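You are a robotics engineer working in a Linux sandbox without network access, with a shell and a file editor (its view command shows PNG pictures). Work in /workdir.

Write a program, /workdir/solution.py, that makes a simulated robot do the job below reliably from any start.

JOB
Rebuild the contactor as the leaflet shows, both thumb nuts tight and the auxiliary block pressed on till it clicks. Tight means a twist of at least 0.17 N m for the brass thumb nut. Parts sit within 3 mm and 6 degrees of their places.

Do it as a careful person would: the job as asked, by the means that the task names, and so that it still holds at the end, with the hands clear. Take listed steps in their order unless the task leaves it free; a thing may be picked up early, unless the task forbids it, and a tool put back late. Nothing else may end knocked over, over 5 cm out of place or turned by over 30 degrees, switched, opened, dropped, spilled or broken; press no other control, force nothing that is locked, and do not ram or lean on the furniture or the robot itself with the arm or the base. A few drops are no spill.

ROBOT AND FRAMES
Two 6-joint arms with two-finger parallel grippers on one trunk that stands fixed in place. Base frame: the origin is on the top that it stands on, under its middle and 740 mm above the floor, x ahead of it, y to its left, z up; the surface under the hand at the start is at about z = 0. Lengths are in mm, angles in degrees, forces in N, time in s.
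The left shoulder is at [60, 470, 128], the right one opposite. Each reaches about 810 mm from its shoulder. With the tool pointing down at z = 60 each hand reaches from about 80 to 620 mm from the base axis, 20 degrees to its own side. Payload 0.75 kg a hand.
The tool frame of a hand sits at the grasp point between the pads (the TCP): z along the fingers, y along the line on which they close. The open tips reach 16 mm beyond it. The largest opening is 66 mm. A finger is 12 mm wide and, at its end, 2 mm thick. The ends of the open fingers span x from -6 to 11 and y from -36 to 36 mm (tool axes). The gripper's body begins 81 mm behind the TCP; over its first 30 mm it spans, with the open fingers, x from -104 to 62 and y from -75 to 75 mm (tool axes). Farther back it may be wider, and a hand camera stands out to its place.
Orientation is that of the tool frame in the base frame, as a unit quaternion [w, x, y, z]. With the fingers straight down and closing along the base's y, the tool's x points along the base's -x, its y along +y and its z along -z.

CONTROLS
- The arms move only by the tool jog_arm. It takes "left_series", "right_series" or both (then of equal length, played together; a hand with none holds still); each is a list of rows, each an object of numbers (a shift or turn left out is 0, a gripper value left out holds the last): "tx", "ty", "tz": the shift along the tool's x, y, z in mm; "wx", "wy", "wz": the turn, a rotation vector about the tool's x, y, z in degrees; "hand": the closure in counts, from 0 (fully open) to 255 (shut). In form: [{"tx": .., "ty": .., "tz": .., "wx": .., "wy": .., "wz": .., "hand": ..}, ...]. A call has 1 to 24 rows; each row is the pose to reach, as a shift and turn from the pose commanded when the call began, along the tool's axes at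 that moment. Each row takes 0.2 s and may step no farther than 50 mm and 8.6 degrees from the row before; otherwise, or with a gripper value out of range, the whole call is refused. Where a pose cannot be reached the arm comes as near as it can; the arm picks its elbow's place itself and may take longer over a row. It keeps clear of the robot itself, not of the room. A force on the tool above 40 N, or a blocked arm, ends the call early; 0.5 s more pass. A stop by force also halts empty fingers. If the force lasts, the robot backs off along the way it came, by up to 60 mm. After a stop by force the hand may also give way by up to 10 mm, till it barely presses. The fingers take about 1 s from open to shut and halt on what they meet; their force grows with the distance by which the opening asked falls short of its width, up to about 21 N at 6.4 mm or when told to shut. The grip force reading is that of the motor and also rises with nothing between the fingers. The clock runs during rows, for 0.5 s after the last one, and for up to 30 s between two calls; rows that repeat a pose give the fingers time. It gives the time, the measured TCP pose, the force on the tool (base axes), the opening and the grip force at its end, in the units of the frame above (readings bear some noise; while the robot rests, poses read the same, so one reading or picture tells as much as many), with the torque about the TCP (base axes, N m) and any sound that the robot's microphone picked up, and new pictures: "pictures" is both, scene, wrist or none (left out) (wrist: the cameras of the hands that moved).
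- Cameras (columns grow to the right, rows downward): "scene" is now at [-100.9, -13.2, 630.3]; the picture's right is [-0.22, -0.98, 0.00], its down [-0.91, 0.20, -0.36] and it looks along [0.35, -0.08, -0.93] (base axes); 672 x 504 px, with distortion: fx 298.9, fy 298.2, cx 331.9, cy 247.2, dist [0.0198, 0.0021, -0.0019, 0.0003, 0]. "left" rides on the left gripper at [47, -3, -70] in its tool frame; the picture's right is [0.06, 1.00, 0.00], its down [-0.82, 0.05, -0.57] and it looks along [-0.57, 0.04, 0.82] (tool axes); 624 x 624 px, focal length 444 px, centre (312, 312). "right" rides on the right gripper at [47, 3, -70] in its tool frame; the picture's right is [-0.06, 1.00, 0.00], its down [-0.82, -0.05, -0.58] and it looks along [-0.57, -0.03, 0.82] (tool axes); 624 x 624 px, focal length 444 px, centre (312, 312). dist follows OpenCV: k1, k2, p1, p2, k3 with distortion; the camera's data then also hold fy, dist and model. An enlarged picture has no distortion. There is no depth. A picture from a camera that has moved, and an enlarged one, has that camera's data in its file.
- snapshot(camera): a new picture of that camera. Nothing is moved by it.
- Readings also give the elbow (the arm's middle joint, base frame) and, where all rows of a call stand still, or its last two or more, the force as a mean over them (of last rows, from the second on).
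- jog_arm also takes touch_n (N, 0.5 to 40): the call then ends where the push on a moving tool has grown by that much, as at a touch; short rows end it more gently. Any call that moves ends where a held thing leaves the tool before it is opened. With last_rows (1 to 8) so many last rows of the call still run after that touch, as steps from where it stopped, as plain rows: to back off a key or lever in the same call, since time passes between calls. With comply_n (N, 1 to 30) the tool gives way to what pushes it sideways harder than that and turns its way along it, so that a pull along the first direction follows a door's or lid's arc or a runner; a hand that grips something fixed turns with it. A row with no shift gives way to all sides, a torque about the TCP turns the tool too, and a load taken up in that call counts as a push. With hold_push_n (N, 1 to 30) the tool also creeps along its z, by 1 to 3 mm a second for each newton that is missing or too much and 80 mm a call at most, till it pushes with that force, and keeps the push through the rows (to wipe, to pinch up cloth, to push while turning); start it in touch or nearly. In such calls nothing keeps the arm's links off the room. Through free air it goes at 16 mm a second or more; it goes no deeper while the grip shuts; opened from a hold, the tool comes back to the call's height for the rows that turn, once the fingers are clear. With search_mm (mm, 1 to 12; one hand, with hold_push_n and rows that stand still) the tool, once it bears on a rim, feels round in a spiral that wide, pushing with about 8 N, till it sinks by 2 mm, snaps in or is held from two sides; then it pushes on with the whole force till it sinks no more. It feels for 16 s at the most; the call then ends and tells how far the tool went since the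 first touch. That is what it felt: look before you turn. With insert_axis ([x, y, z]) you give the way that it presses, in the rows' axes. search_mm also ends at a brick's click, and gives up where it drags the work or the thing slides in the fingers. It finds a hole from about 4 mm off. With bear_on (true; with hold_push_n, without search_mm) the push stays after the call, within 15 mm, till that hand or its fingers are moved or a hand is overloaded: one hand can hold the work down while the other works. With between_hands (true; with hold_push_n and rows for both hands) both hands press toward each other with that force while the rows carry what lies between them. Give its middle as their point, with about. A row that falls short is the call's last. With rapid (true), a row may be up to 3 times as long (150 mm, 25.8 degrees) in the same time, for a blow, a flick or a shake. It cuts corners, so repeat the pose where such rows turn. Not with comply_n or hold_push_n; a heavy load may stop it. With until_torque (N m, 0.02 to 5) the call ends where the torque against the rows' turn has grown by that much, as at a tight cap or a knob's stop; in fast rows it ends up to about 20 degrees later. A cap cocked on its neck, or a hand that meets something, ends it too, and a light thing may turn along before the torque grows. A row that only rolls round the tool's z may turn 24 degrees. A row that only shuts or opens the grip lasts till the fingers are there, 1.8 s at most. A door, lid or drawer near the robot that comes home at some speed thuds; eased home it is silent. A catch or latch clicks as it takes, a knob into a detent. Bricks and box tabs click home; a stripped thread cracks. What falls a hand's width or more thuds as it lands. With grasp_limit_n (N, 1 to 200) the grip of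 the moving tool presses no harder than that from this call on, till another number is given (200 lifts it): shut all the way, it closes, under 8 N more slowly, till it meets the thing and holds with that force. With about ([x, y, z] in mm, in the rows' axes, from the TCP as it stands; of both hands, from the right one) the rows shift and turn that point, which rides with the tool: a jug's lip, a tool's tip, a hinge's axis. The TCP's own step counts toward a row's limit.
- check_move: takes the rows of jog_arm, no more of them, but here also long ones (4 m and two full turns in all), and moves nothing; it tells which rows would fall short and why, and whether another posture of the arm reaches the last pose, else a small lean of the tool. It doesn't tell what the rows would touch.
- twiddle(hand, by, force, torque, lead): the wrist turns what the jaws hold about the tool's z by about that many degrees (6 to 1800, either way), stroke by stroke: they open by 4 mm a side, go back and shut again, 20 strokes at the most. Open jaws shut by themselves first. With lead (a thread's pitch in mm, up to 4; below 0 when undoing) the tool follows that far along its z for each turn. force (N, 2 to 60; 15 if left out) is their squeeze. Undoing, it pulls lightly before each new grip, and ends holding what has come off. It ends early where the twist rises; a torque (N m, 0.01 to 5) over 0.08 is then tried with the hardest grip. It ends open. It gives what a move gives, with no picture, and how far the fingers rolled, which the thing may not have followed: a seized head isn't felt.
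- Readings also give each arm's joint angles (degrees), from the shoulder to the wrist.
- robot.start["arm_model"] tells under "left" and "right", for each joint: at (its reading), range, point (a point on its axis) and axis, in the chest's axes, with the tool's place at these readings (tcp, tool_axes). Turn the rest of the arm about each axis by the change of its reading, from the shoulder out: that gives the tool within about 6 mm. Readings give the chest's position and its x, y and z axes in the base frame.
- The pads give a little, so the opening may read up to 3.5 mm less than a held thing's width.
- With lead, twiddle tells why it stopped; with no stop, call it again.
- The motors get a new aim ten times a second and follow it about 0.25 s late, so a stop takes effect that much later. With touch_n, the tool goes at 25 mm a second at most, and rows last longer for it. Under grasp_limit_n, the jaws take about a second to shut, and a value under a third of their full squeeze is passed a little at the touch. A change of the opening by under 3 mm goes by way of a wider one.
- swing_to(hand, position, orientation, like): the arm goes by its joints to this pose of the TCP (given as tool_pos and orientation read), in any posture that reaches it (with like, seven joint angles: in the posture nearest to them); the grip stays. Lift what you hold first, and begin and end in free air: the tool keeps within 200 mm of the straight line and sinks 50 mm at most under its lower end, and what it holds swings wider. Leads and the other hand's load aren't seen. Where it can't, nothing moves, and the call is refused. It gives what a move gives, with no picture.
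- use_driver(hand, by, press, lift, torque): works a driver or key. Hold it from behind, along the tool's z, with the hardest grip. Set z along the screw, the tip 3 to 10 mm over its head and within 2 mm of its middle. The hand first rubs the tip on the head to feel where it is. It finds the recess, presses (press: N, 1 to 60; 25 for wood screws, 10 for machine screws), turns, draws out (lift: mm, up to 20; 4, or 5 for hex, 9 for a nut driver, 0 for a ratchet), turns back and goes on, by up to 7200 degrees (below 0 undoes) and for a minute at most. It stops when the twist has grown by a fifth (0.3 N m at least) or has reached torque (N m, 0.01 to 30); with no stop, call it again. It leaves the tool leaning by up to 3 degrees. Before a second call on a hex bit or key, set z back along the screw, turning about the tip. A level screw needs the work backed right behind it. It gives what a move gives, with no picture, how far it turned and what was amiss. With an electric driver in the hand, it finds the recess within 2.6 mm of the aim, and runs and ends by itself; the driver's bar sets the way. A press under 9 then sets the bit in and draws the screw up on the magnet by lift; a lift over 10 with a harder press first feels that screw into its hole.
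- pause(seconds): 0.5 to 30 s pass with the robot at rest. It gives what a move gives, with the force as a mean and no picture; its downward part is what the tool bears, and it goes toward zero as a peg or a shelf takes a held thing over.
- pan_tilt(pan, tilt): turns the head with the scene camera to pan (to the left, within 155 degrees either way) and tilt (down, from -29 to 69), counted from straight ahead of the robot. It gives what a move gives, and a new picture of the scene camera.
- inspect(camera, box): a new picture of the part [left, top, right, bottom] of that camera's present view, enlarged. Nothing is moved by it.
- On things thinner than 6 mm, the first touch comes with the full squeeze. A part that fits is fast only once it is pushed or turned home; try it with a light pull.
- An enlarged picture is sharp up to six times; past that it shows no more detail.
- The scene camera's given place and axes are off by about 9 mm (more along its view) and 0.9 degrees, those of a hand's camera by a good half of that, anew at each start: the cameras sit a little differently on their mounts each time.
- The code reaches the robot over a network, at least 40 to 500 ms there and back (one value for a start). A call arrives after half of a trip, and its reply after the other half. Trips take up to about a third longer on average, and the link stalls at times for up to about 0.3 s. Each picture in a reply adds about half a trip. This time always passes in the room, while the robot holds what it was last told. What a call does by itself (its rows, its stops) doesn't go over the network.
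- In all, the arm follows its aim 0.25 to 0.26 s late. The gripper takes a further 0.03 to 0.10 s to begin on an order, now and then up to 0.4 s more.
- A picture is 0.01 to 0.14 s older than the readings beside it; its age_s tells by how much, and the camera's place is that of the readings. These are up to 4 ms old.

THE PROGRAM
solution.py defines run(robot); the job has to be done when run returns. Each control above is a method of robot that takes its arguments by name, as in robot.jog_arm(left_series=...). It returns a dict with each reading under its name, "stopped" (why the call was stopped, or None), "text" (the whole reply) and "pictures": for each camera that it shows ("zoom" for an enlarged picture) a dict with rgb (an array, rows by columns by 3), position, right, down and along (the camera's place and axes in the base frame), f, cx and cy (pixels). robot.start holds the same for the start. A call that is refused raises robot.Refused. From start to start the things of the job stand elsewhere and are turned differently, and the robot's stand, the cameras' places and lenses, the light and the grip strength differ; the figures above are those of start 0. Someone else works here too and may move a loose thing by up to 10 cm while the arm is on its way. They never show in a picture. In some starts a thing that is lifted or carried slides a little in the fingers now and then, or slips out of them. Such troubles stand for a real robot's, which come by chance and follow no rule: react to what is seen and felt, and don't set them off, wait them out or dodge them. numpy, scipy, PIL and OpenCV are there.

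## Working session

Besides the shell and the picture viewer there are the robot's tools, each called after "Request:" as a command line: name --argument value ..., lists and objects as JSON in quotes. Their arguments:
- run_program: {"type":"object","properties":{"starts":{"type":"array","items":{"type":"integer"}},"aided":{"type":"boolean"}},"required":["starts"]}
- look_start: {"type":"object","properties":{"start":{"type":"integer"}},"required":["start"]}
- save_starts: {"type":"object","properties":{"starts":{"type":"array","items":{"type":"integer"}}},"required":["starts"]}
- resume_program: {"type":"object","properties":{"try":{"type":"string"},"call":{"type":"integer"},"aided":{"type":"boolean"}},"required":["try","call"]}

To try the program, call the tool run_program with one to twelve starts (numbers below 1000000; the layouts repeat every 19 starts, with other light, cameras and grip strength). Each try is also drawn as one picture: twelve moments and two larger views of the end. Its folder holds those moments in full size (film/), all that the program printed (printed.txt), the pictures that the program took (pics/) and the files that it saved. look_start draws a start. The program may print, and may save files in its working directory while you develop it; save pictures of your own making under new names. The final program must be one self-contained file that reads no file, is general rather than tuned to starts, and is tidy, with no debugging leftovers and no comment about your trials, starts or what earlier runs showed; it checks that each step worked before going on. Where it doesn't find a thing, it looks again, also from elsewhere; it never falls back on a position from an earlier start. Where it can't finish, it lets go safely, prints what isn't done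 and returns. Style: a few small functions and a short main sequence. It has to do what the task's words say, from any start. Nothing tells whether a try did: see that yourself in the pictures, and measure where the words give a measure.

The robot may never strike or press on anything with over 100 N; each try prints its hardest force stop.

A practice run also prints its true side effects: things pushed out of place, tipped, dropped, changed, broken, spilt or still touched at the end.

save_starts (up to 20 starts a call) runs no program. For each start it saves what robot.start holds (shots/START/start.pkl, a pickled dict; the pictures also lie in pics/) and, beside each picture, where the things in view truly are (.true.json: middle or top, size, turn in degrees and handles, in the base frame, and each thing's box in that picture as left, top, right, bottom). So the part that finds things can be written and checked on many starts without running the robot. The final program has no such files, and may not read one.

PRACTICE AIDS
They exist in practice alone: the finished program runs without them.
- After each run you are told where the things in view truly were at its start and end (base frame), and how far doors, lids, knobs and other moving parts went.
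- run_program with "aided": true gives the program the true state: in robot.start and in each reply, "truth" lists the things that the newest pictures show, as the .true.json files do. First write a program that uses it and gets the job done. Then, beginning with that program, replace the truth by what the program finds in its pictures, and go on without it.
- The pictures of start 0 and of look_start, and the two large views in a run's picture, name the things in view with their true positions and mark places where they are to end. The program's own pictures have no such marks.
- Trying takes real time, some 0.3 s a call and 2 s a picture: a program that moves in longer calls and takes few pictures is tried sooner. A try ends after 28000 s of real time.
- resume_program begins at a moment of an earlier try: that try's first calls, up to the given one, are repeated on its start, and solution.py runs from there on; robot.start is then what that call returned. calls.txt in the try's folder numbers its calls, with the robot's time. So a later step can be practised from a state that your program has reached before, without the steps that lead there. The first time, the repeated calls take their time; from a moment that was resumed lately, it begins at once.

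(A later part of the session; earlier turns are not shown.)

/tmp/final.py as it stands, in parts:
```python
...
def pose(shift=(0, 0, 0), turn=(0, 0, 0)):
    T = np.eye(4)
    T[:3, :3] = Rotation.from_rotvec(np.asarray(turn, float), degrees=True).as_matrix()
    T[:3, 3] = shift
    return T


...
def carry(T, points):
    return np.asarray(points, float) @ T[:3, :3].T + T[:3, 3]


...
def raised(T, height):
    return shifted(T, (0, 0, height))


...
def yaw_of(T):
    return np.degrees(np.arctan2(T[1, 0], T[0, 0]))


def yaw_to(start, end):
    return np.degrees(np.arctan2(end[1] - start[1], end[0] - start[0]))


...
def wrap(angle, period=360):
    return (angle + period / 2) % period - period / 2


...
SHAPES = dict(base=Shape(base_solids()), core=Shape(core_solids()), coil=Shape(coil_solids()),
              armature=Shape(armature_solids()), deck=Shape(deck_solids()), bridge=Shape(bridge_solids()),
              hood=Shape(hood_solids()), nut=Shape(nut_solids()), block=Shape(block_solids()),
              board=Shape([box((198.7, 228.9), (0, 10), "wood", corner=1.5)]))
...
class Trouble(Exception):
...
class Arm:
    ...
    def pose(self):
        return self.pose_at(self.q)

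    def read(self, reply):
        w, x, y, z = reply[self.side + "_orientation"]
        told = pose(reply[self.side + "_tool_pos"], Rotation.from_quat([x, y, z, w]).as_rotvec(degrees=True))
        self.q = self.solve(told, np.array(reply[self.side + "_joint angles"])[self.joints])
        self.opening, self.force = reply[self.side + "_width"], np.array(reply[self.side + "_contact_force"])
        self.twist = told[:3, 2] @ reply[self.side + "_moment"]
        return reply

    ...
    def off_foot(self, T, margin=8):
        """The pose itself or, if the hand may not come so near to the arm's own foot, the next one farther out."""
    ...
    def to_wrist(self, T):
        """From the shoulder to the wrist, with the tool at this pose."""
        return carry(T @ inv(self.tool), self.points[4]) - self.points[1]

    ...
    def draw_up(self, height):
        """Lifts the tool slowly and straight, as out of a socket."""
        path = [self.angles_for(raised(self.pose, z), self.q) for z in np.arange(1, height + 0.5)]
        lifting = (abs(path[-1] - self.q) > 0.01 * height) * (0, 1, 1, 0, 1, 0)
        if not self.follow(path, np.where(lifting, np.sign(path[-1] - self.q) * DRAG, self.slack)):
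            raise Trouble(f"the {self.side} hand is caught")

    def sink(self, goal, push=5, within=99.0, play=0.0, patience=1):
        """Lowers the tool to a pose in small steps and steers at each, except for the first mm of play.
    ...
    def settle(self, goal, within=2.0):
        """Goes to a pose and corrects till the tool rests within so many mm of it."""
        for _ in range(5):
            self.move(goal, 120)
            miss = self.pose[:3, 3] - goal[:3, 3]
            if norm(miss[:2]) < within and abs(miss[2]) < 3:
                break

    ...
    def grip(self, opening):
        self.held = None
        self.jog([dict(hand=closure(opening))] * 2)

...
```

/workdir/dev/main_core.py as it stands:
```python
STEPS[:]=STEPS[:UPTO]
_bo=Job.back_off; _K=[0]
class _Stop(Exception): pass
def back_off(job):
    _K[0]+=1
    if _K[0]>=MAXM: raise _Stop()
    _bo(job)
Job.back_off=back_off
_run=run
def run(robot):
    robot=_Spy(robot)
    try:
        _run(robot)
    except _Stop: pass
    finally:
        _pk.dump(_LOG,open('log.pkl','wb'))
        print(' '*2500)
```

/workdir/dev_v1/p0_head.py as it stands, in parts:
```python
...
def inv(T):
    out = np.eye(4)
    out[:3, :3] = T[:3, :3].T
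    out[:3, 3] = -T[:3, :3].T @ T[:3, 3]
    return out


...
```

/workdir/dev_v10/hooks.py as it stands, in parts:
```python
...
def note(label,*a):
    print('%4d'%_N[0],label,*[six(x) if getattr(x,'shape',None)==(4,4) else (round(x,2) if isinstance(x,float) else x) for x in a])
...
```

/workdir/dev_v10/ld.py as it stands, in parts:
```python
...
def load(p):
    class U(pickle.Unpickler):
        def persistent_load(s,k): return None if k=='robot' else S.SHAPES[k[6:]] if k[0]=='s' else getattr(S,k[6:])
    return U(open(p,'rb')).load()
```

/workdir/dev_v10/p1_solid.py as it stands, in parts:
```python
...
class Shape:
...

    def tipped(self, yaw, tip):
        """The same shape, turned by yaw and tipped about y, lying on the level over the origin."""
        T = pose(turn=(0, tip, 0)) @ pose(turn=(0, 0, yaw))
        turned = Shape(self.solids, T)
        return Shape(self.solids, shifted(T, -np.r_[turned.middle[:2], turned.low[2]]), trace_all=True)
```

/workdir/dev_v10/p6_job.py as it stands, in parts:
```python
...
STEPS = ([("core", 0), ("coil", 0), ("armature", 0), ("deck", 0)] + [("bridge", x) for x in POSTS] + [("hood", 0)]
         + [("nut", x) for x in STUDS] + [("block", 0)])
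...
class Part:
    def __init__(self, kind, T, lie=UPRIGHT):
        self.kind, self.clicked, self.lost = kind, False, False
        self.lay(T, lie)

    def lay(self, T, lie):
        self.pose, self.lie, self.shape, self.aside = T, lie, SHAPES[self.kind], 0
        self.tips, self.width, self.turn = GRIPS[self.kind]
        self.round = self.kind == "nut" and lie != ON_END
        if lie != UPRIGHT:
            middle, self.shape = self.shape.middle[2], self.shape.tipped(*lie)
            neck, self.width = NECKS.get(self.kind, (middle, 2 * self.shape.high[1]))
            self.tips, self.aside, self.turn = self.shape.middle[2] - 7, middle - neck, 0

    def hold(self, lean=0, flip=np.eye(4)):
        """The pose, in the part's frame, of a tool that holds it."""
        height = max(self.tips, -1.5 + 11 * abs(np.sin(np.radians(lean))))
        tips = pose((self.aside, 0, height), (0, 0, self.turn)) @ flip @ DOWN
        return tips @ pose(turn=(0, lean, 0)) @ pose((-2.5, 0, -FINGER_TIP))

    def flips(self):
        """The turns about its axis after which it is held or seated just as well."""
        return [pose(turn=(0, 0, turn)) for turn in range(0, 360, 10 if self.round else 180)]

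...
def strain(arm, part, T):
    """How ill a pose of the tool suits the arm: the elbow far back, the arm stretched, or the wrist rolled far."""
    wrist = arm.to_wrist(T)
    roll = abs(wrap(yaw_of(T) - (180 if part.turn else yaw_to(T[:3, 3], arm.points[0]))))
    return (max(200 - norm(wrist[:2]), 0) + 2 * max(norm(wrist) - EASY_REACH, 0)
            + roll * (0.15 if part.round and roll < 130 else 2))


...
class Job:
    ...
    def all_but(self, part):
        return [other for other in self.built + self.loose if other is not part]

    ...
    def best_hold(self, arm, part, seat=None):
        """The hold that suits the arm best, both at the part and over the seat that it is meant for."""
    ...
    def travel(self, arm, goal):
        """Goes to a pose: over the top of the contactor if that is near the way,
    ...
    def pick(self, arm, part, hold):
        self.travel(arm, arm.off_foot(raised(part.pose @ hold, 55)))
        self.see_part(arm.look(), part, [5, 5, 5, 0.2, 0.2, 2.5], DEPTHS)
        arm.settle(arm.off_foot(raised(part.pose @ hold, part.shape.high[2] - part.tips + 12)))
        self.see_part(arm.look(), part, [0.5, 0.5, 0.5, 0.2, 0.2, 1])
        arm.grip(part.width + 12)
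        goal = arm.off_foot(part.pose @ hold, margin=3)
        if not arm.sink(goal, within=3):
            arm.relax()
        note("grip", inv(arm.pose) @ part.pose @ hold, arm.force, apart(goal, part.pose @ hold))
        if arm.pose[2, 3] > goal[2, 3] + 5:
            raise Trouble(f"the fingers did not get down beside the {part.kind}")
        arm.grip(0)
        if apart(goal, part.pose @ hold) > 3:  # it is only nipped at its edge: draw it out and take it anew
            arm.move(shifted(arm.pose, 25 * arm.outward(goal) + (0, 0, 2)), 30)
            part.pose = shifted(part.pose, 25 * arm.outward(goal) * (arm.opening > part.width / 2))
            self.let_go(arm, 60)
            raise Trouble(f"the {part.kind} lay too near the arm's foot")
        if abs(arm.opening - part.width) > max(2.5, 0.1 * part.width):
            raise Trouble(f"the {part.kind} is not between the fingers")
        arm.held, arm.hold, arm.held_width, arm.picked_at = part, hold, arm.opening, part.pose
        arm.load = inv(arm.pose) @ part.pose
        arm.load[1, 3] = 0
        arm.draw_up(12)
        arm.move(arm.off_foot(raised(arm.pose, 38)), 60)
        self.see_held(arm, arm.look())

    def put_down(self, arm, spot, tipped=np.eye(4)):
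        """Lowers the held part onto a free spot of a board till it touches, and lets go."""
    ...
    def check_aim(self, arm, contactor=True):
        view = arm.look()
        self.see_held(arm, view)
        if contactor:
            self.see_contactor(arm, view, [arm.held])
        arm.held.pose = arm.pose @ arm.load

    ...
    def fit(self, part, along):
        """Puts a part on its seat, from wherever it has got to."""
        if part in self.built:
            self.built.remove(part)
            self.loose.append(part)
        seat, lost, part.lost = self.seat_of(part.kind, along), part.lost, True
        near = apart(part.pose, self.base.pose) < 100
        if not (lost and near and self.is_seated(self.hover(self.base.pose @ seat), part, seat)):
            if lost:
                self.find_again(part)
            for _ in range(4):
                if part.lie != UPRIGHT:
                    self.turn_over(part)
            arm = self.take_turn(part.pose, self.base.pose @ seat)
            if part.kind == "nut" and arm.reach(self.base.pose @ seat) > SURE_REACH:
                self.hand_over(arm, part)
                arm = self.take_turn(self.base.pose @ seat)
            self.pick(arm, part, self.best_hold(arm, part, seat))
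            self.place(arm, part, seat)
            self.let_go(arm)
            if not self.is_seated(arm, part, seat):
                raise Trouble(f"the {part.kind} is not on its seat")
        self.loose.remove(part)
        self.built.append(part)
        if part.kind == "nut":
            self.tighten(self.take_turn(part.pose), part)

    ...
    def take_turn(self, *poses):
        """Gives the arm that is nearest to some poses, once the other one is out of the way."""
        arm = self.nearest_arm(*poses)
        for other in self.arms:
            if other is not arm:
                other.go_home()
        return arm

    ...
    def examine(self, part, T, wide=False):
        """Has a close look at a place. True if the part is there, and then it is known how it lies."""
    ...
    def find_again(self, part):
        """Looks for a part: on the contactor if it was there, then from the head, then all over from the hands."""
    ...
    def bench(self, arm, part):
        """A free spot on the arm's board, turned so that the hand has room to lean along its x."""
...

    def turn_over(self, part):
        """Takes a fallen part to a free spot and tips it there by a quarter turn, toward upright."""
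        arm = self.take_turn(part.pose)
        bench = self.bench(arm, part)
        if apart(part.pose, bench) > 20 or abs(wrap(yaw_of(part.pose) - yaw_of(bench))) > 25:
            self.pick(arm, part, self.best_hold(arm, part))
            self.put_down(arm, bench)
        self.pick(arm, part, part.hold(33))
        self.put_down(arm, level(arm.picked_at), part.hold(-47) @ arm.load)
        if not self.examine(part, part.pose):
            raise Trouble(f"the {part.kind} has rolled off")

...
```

View /tmp/m.png

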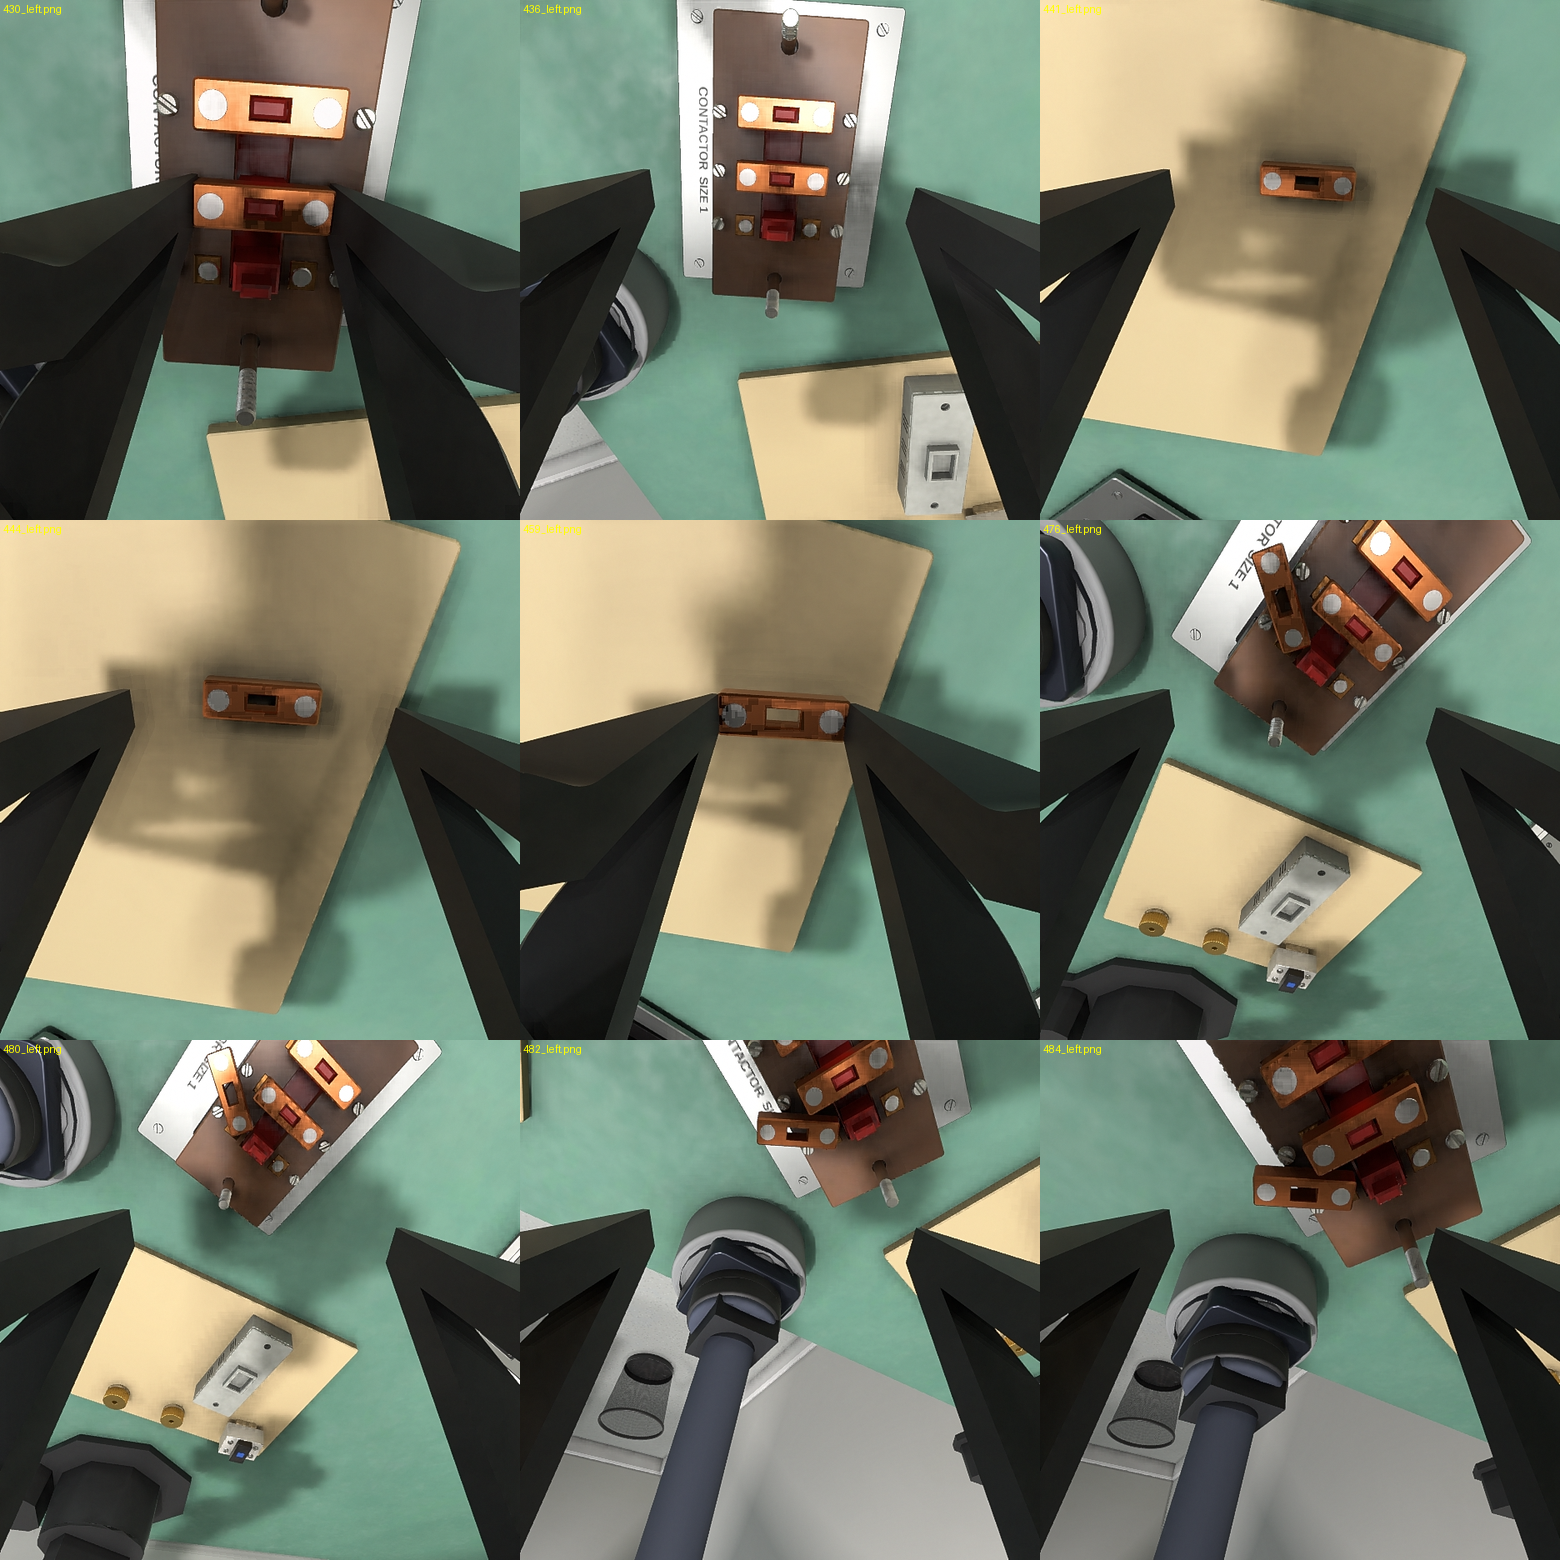

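```bash
cd /workdir && cp solution.py solution_mountfix.py && python3 - <<'E'
def rep(s,a,b):
    assert s.count(a)==1,a
    return s.replace(a,b)
p='dev/p1_solid.py'; s=open(p).read()
s=rep(s,'''    def tipped(self, yaw, tip):''','''    def contains(self, points):
        outside = points @ self.planes[:, :3].T - self.planes[:, 3]
        return (np.maximum.reduceat(outside, [span[1] for span in self.spans], axis=1) < 0).any(1)

    def tipped(self, yaw, tip):''')
open(p,'w').write(s)
p='dev/p6_job.py'; s=open(p).read()
s=rep(s,'''self.kind, self.clicked, self.lost = kind, False, False''','''self.kind, self.clicked, self.lost, self.tried = kind, False, False, []''')
s=rep(s,'''T, lie, SHAPES[self.kind], 0''','''T, lie, SHAPES[self.kind], (0, 0)''')
s=rep(s,'''self.shape.middle[2] - 7, middle - neck, 0
''','''self.shape.middle[2] - 7, (middle - neck, 0), 0

    def pinch(self, where):
        """Has the part held crosswise, so far along its y; with None, in the usual way."""
        self.lay(self.pose, self.lie)
        if where is not None:
            self.tips, self.width, self.turn, self.aside = 0, 2 * self.shape.high[0], 90, (0, where)
''')
s=rep(s,"pose((self.aside, 0, height)","pose((*self.aside, height)")
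s=rep(s,'''    wrist = arm.to_wrist(T)
    roll = abs(wrap(yaw_of(T) - (180 if part.turn else yaw_to(T[:3, 3], arm.points[0]))))''','''    wrist, across = arm.to_wrist(T), part.turn and part.kind == "core"
    roll = abs(wrap(yaw_of(T) - (180 if across else yaw_to(T[:3, 3], arm.points[0]))))''')
s=rep(s,'''        arm.settle(arm.off_foot(raised(part.pose @ hold, part.shape.high[2] - part.tips + 12)))''','''        gap = 30 if 60 < part.pose[2, 3] < 95 else 12  # over the deck, the wide open fingers stay above the studs
        arm.settle(arm.off_foot(raised(part.pose @ hold, part.shape.high[2] - part.tips + gap)))''')
s=rep(s,'''        arm.load[1, 3] = 0
''','''        arm.load[1, 3] = 0
        part.tried.clear()
''')
s=rep(s,'''                self.find_again(part)
''','''                self.find_again(part)
            if lost and part.kind == "bridge":
                self.fish_out(part)
''')
s=rep(s,'''    def turn_over(self, part):''','''    def fish_out(self, bridge):
        """If the fingers have no room at a fallen bridge's ends, takes it crosswise to a free spot."""

        def cost(where):
            bridge.pinch(where)
            room = carry(bridge.pose @ bridge.hold(), [(x, side * (bridge.width / 2 + y), z) for x in (-3, 2.5, 8)
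                                                       for side in (-1, 1) for y in (2, 5, 8) for z in (11, 4)])
            taken = sum(other.shape.contains(carry(inv(other.pose), room)).sum() for other in self.all_but(bridge))
            note("room", where, taken)
            return taken + 2 * bridge.tried.count(where) + 3 * (where is not None)

        where = min((None, 0, -11, 11), key=cost)
        bridge.tried.append(where)
        bridge.pinch(where)
        if where is not None:
            arm = self.take_turn(bridge.pose)
            self.pick(arm, bridge, self.best_hold(arm, bridge))
            self.put_down(arm, self.bench(arm, bridge))
            if not self.examine(bridge, bridge.pose):
                raise Trouble("the bridge has rolled off")

    def turn_over(self, part):''')
open(p,'w').write(s)
E
cat > dev/main_exp3.py <<'E'
_survey=Job.survey; _place=Job.place
DROPS=[]
def survey(job):
    _survey(job)
    by=job.base.pose[1,3]
    STEPS[:]=[('armature',0),('deck',0),('bridge',22)]
    if abs(by-38)<8: DROPS.append(pose((11.4,-25.6,82.3),(0,0,-33)))
    elif abs(by-60)<8: DROPS.append(pose((28,24,82.3),(0,0,-10)))
    else: STEPS[:]=[('core',0)]
def place(job,arm,part,seat):
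    if part.kind=='bridge' and DROPS:
        spot=job.base.pose@DROPS.pop(0)
        goal=min([spot@w@inv(arm.load) for w in part.flips()],key=lambda T:strain(arm,part,T))
        job.travel(arm,raised(goal,45)); job.check_aim(arm); arm.sink(goal,within=1); arm.grip(arm.opening+3); arm.draw_up(15)
        raise Trouble('dev drop')
    return _place(job,arm,part,seat)
Job.survey=survey; Job.place=place
E
cat dev/main_core.py >> dev/main_exp3.py; python3 final.py /tmp/final.py; ./build.sh dev/main_exp3.py 'MAXM=4; _SAVE=False'; python3 - <<'E'
import sys; sys.path.insert(0,'/workdir')
from solution import *
j=Job.__new__(Job); j.built=[Part('base',np.eye(4)),Part('armature',pose((0,0,53))),Part('deck',pose((0,0,70))),Part('bridge',pose((0,0,85.6)))]
j.take_turn=lambda *a: 1/0
for T in (pose((11.4,-25.6,80.5),(0,0,-33)),pose((28,24,82.3),(0,0,-10)),pose((200,0,10))):
    b=Part('bridge',T); j.loose=[b]
    try: j.fish_out(b)
    except ZeroDivisionError: pass
    print(b.tried,b.width)
E
```

```text
unused: ['_', '__init__', 'run']
undefined: ['Rotation', 'cv2', 'inv', 'np', 'refusal', 'trouble']
long: [] lines 1458
   0 room None 4
   0 room 0 1
   0 room -11 0
   0 room 11 1
[-11] 10.75
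   0 room None 2
   0 room 0 0
   0 room -11 0
   0 room 11 0
[None] 33.9
   0 room None 0
   0 room 0 0
   0 room -11 0
   0 room 11 0
[None] 33.9
```

Request:
run_program --starts '[116,117,124]' --aided true

```text
start 116: the program ran to its end; ended at 568 s after 388 calls; force stops 0; side effects: none; picture: runs/047_start116/film.png
truly, at the start (base frame, mm): contactor base middle [155.0, 38.0, 57.0], turned -117.0 degrees; iron core middle [48.0, 224.0, 28.0], turned -75.0 degrees; yellow coil middle [120.0, 228.0, 21.0], turned -89.0 degrees; red armature middle [193.0, 253.0, 31.0], turned -85.0 degrees; brown contact deck middle [92.0, -171.0, 16.0], turned -102.0 degrees; grey arc hood middle [179.0, -194.0, 25.0], turned -109.0 degrees; copper contact bridge middle [32.0, 319.0, 15.0], turned -76.0 degrees; copper contact bridge middle [103.0, 330.0, 15.0], turned -93.0 degrees; copper contact bridge middle [174.0, 342.0, 15.0], turned -72.0 degrees; brass thumb nut middle [64.0, -269.0, 18.0], turned -105.0 degrees; brass thumb nut middle [123.0, -285.0, 18.0], turned -105.0 degrees; white auxiliary block middle [203.0, -298.0, 27.0], turned -97.0 degrees; magnet board middle [111.0, 283.0, 5.0], turned -81.0 degrees; contactor leaflet middle [473.0, 58.0, 133.0], turned -99.0 degrees; housing board middle [149.0, -219.0, 9.0], turned -105.0 degrees
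truly, at the end (base frame, mm): contactor base middle [154.0, 37.0, 57.0], turned -116.0 degrees; iron core middle [47.0, 224.0, 28.0], turned -75.0 degrees; yellow coil middle [119.0, 228.0, 21.0], turned -89.0 degrees; red armature middle [155.0, 37.0, 74.0], turned -116.0 degrees; brown contact deck middle [154.0, 37.0, 76.0], turned -116.0 degrees; grey arc hood middle [179.0, -194.0, 25.0], turned -109.0 degrees; copper contact bridge middle [32.0, 318.0, 15.0], turned -76.0 degrees; copper contact bridge middle [145.0, 17.0, 91.0], turned 64.0 degrees; copper contact bridge middle [174.0, 342.0, 15.0], turned -72.0 degrees; brass thumb nut middle [64.0, -269.0, 18.0], turned -105.0 degrees; brass thumb nut middle [123.0, -285.0, 18.0], turned -105.0 degrees; white auxiliary block middle [203.0, -298.0, 27.0], turned -97.0 degrees; housing board middle [149.0, -219.0, 9.0], turned -105.0 degrees; magnet board middle [111.0, 283.0, 5.0], turned -81.0 degrees; contactor leaflet middle [473.0, 58.0, 133.0], turned -99.0 degrees

start 117: the program ran to its end; ended at 391 s after 277 calls; force stops 0; side effects: none; picture: runs/047_start117/film.png
truly, at the start (base frame, mm): contactor base middle [158.0, 60.0, 57.0], turned -75.0 degrees; iron core middle [40.0, 226.0, 28.0], turned -84.0 degrees; yellow coil middle [112.0, 219.0, 21.0], turned -98.0 degrees; red armature middle [188.0, 231.0, 31.0], turned -94.0 degrees; brown contact deck middle [70.0, -180.0, 16.0], turned -90.0 degrees; grey arc hood middle [160.0, -185.0, 25.0], turned -97.0 degrees; copper contact bridge middle [41.0, 322.0, 15.0], turned -85.0 degrees; copper contact bridge middle [113.0, 322.0, 15.0], turned -102.0 degrees; copper contact bridge middle [185.0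, 321.0, 15.0], turned -81.0 degrees; brass thumb nut middle [63.0, -282.0, 18.0], turned -93.0 degrees; brass thumb nut middle [125.0, -285.0, 18.0], turned -93.0 degrees; white auxiliary block middle [205.0, -281.0, 27.0], turned -85.0 degrees; contactor leaflet middle [461.0, 98.0, 133.0], turned -95.0 degrees; magnet board middle [113.0, 274.0, 5.0], turned -90.0 degrees; housing board middle [136.0, -216.0, 9.0], turned -93.0 degrees
truly, at the end (base frame, mm): contactor base middle [158.0, 60.0, 57.0], turned -75.0 degrees; iron core middle [40.0, 226.0, 28.0], turned -84.0 degrees; yellow coil middle [112.0, 219.0, 21.0], turned -98.0 degrees; red armature middle [159.0, 60.0, 74.0], turned -75.0 degrees; brown contact deck middle [158.0, 60.0, 76.0], turned -75.0 degrees; grey arc hood middle [160.0, -185.0, 25.0], turned -97.0 degrees; copper contact bridge middle [41.0, 322.0, 15.0], turned -85.0 degrees; copper contact bridge middle [164.0, 39.0, 91.0], turned -74.0 degrees; copper contact bridge middle [185.0, 321.0, 15.0], turned -81.0 degrees; brass thumb nut middle [63.0, -282.0, 18.0], turned -93.0 degrees; brass thumb nut middle [125.0, -285.0, 18.0], turned -93.0 degrees; white auxiliary block middle [205.0, -281.0, 27.0], turned -85.0 degrees; housing board middle [136.0, -215.0, 9.0], turned -93.0 degrees; magnet board middle [113.0, 274.0, 5.0], turned -90.0 degrees; contactor leaflet middle [461.0, 98.0, 133.0], turned -95.0 degrees

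start 124: the program ran to its end; ended at 174 s after 90 calls; force stops 0; side effects: none; picture: runs/047_start124/film.png
truly, at the start (base frame, mm): contactor base middle [134.0, -46.0, 57.0], turned -84.0 degrees; iron core middle [28.0, 152.0, 28.0], turned -95.0 degrees; yellow coil middle [97.0, 131.0, 21.0], turned -109.0 degrees; red armature middle [174.0, 130.0, 31.0], turned -105.0 degrees; brown contact deck middle [22.0, -239.0, 16.0], turned -89.0 degrees; grey arc hood middle [112.0, -242.0, 25.0], turned -96.0 degrees; copper contact bridge middle [46.0, 246.0, 15.0], turned -96.0 degrees; copper contact bridge middle [116.0, 232.0, 15.0], turned -113.0 degrees; copper contact bridge middle [187.0, 219.0, 15.0], turned -92.0 degrees; brass thumb nut middle [16.0, -340.0, 18.0], turned -92.0 degrees; brass thumb nut middle [78.0, -343.0, 18.0], turned -92.0 degrees; white auxiliary block middle [158.0, -338.0, 27.0], turned -84.0 degrees; contactor leaflet middle [427.0, 14.0, 133.0], turned -84.0 degrees; magnet board middle [107.0, 185.0, 5.0], turned -101.0 degrees; housing board middle [89.0, -273.0, 9.0], turned -92.0 degrees
truly, at the end (base frame, mm): contactor base middle [134.0, -46.0, 57.0], turned -84.0 degrees; iron core middle [134.0, -46.0, 31.0], turned -84.0 degrees; yellow coil middle [97.0, 131.0, 21.0], turned -109.0 degrees; red armature middle [174.0, 130.0, 31.0], turned -105.0 degrees; brown contact deck middle [22.0, -239.0, 16.0], turned -89.0 degrees; grey arc hood middle [112.0, -242.0, 25.0], turned -96.0 degrees; copper contact bridge middle [46.0, 246.0, 15.0], turned -96.0 degrees; copper contact bridge middle [116.0, 232.0, 15.0], turned -113.0 degrees; copper contact bridge middle [187.0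, 219.0, 15.0], turned -92.0 degrees; brass thumb nut middle [16.0, -340.0, 18.0], turned -92.0 degrees; brass thumb nut middle [78.0, -343.0, 18.0], turned -92.0 degrees; white auxiliary block middle [158.0, -338.0, 27.0], turned -84.0 degrees; housing board middle [89.0, -273.0, 9.0], turned -92.0 degrees; magnet board middle [107.0, 185.0, 5.0], turned -101.0 degrees; contactor leaflet middle [427.0, 14.0, 133.0], turned -84.0 degrees
```

```bash
cd /workdir && python3 final.py && wc -l solution.py && python3 -m py_compile solution.py && head -30 solution.py && tail -60 solution.py && grep -n "truth\|open(\|imwrite\|pickle\|\.save" solution.py
```

```text
unused: ['_', '__init__', 'run']
undefined: ['Rotation', 'cv2', 'inv', 'np', 'refusal', 'trouble']
long: [] lines 1458
1458 solution.py
"""Rebuilds the contactor in the leaflet's order, tightens its thumb nuts and clicks the auxiliary block on.

The parts are found by fitting their shapes to the cameras' pictures. The same fits show how far the arms'
readings are off, how a part lies in the fingers, and whether it has reached its seat."""

import cv2
import numpy as np
from numpy.linalg import inv
from scipy.spatial.transform import Rotation

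# ---------------------------------------------------------------- poses (4 x 4, mm and degrees)


def pose(shift=(0, 0, 0), turn=(0, 0, 0)):
    T = np.eye(4)
    T[:3, :3] = Rotation.from_rotvec(np.asarray(turn, float), degrees=True).as_matrix()
    T[:3, 3] = shift
    return T


def six(T):
    """The shift and the rotation vector of a pose."""
    return np.r_[T[:3, 3], Rotation.from_matrix(T[:3, :3]).as_rotvec(degrees=True)]


def carry(T, points):
    return np.asarray(points, float) @ T[:3, :3].T + T[:3, 3]


def adjoint(T):
        for _ in range(5):
            miss = (inv(arm.pose) @ self.over_nut(arm, nut, 5))[:3, 3]
            if abs(miss[0]) < 1.3 and abs(miss[1]) < 2 and abs(miss[2]) < 2.5:
                return
            if miss[2] < -1:
                arm.draw_up(4 - miss[2])
            arm.sink(self.over_nut(arm, nut, 5), within=0.8)
            self.see_nut(arm, nut)

    def run_down(self, arm, nut):
        """Turns a nut down its stud, stroke by stroke, till it bears on the hood."""
        for stroke in range(30):
            self.straddle(arm, nut)
            met, _ = arm.wring(STROKE, 10, NUT_GAP, until_torque=0.12)
            if not met and stroke % 3 < 2:
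                nut.pose = raised(nut.pose, -NUT_PITCH * STROKE / 360)
            elif self.see_nut(arm, nut) < NUT_SEAT + 1 and met:
                return
        raise Trouble("a nut did not run down")

    def wrench(self, arm, nut):
        """Tightens a nut in short, brisk strokes; in long or slow ones it would creep out of the pads.
        Unless it soon stands much more than the twist that is asked for, it gets all of them."""
        twists = []
        for angle in TUGS:
            self.straddle(arm, nut)
            twists.append(arm.wring(angle, 24, NUT_GAP)[1])
            self.see_nut(arm, nut)
            if len(twists) > 2 and max(twists) > TIGHT * (1.7 if len(twists) < 6 else 1.4):
                break
        if max(twists) < TIGHT:
            raise Trouble("a nut did not get tight")
        print(f"A nut is tight: it stood {max(twists):.2f} N m.")

    def tighten(self, arm, nut):
        arm.grip(NUT_GAP)
        arm.move(shifted(self.over_nut(arm, nut, 40), (0, 120 * arm.sign, 0)))
        arm.settle(self.over_nut(arm, nut, 30))
        self.see_nut(arm, nut)
        self.run_down(arm, nut)
        self.wrench(arm, nut)
        self.let_go(arm)


def run(robot):
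    job, to_do = Job(robot), list(STEPS)
    try:
        job.survey()
        for arm in job.arms:
            job.insist(job.get_bearings, arm)
        for kind, along in STEPS:
            job.insist(job.fit, next(part for part in job.loose if part.kind == kind), along)
            to_do.pop(0)
        print("The contactor is rebuilt.")
    except Trouble as trouble:
        print(f"Given up, as {trouble}. Not fitted: {', '.join(kind for kind, _ in to_do)}.")
    try:
        job.back_off()
    except Trouble as trouble:
        print(f"The hands are not parked, as {trouble}.")
```

```bash
cd /workdir && cp solution.py solution_048.py && md5sum solution.py
```

```text
1ebe3139bae7e8189380690d317dacd3  solution.py
```

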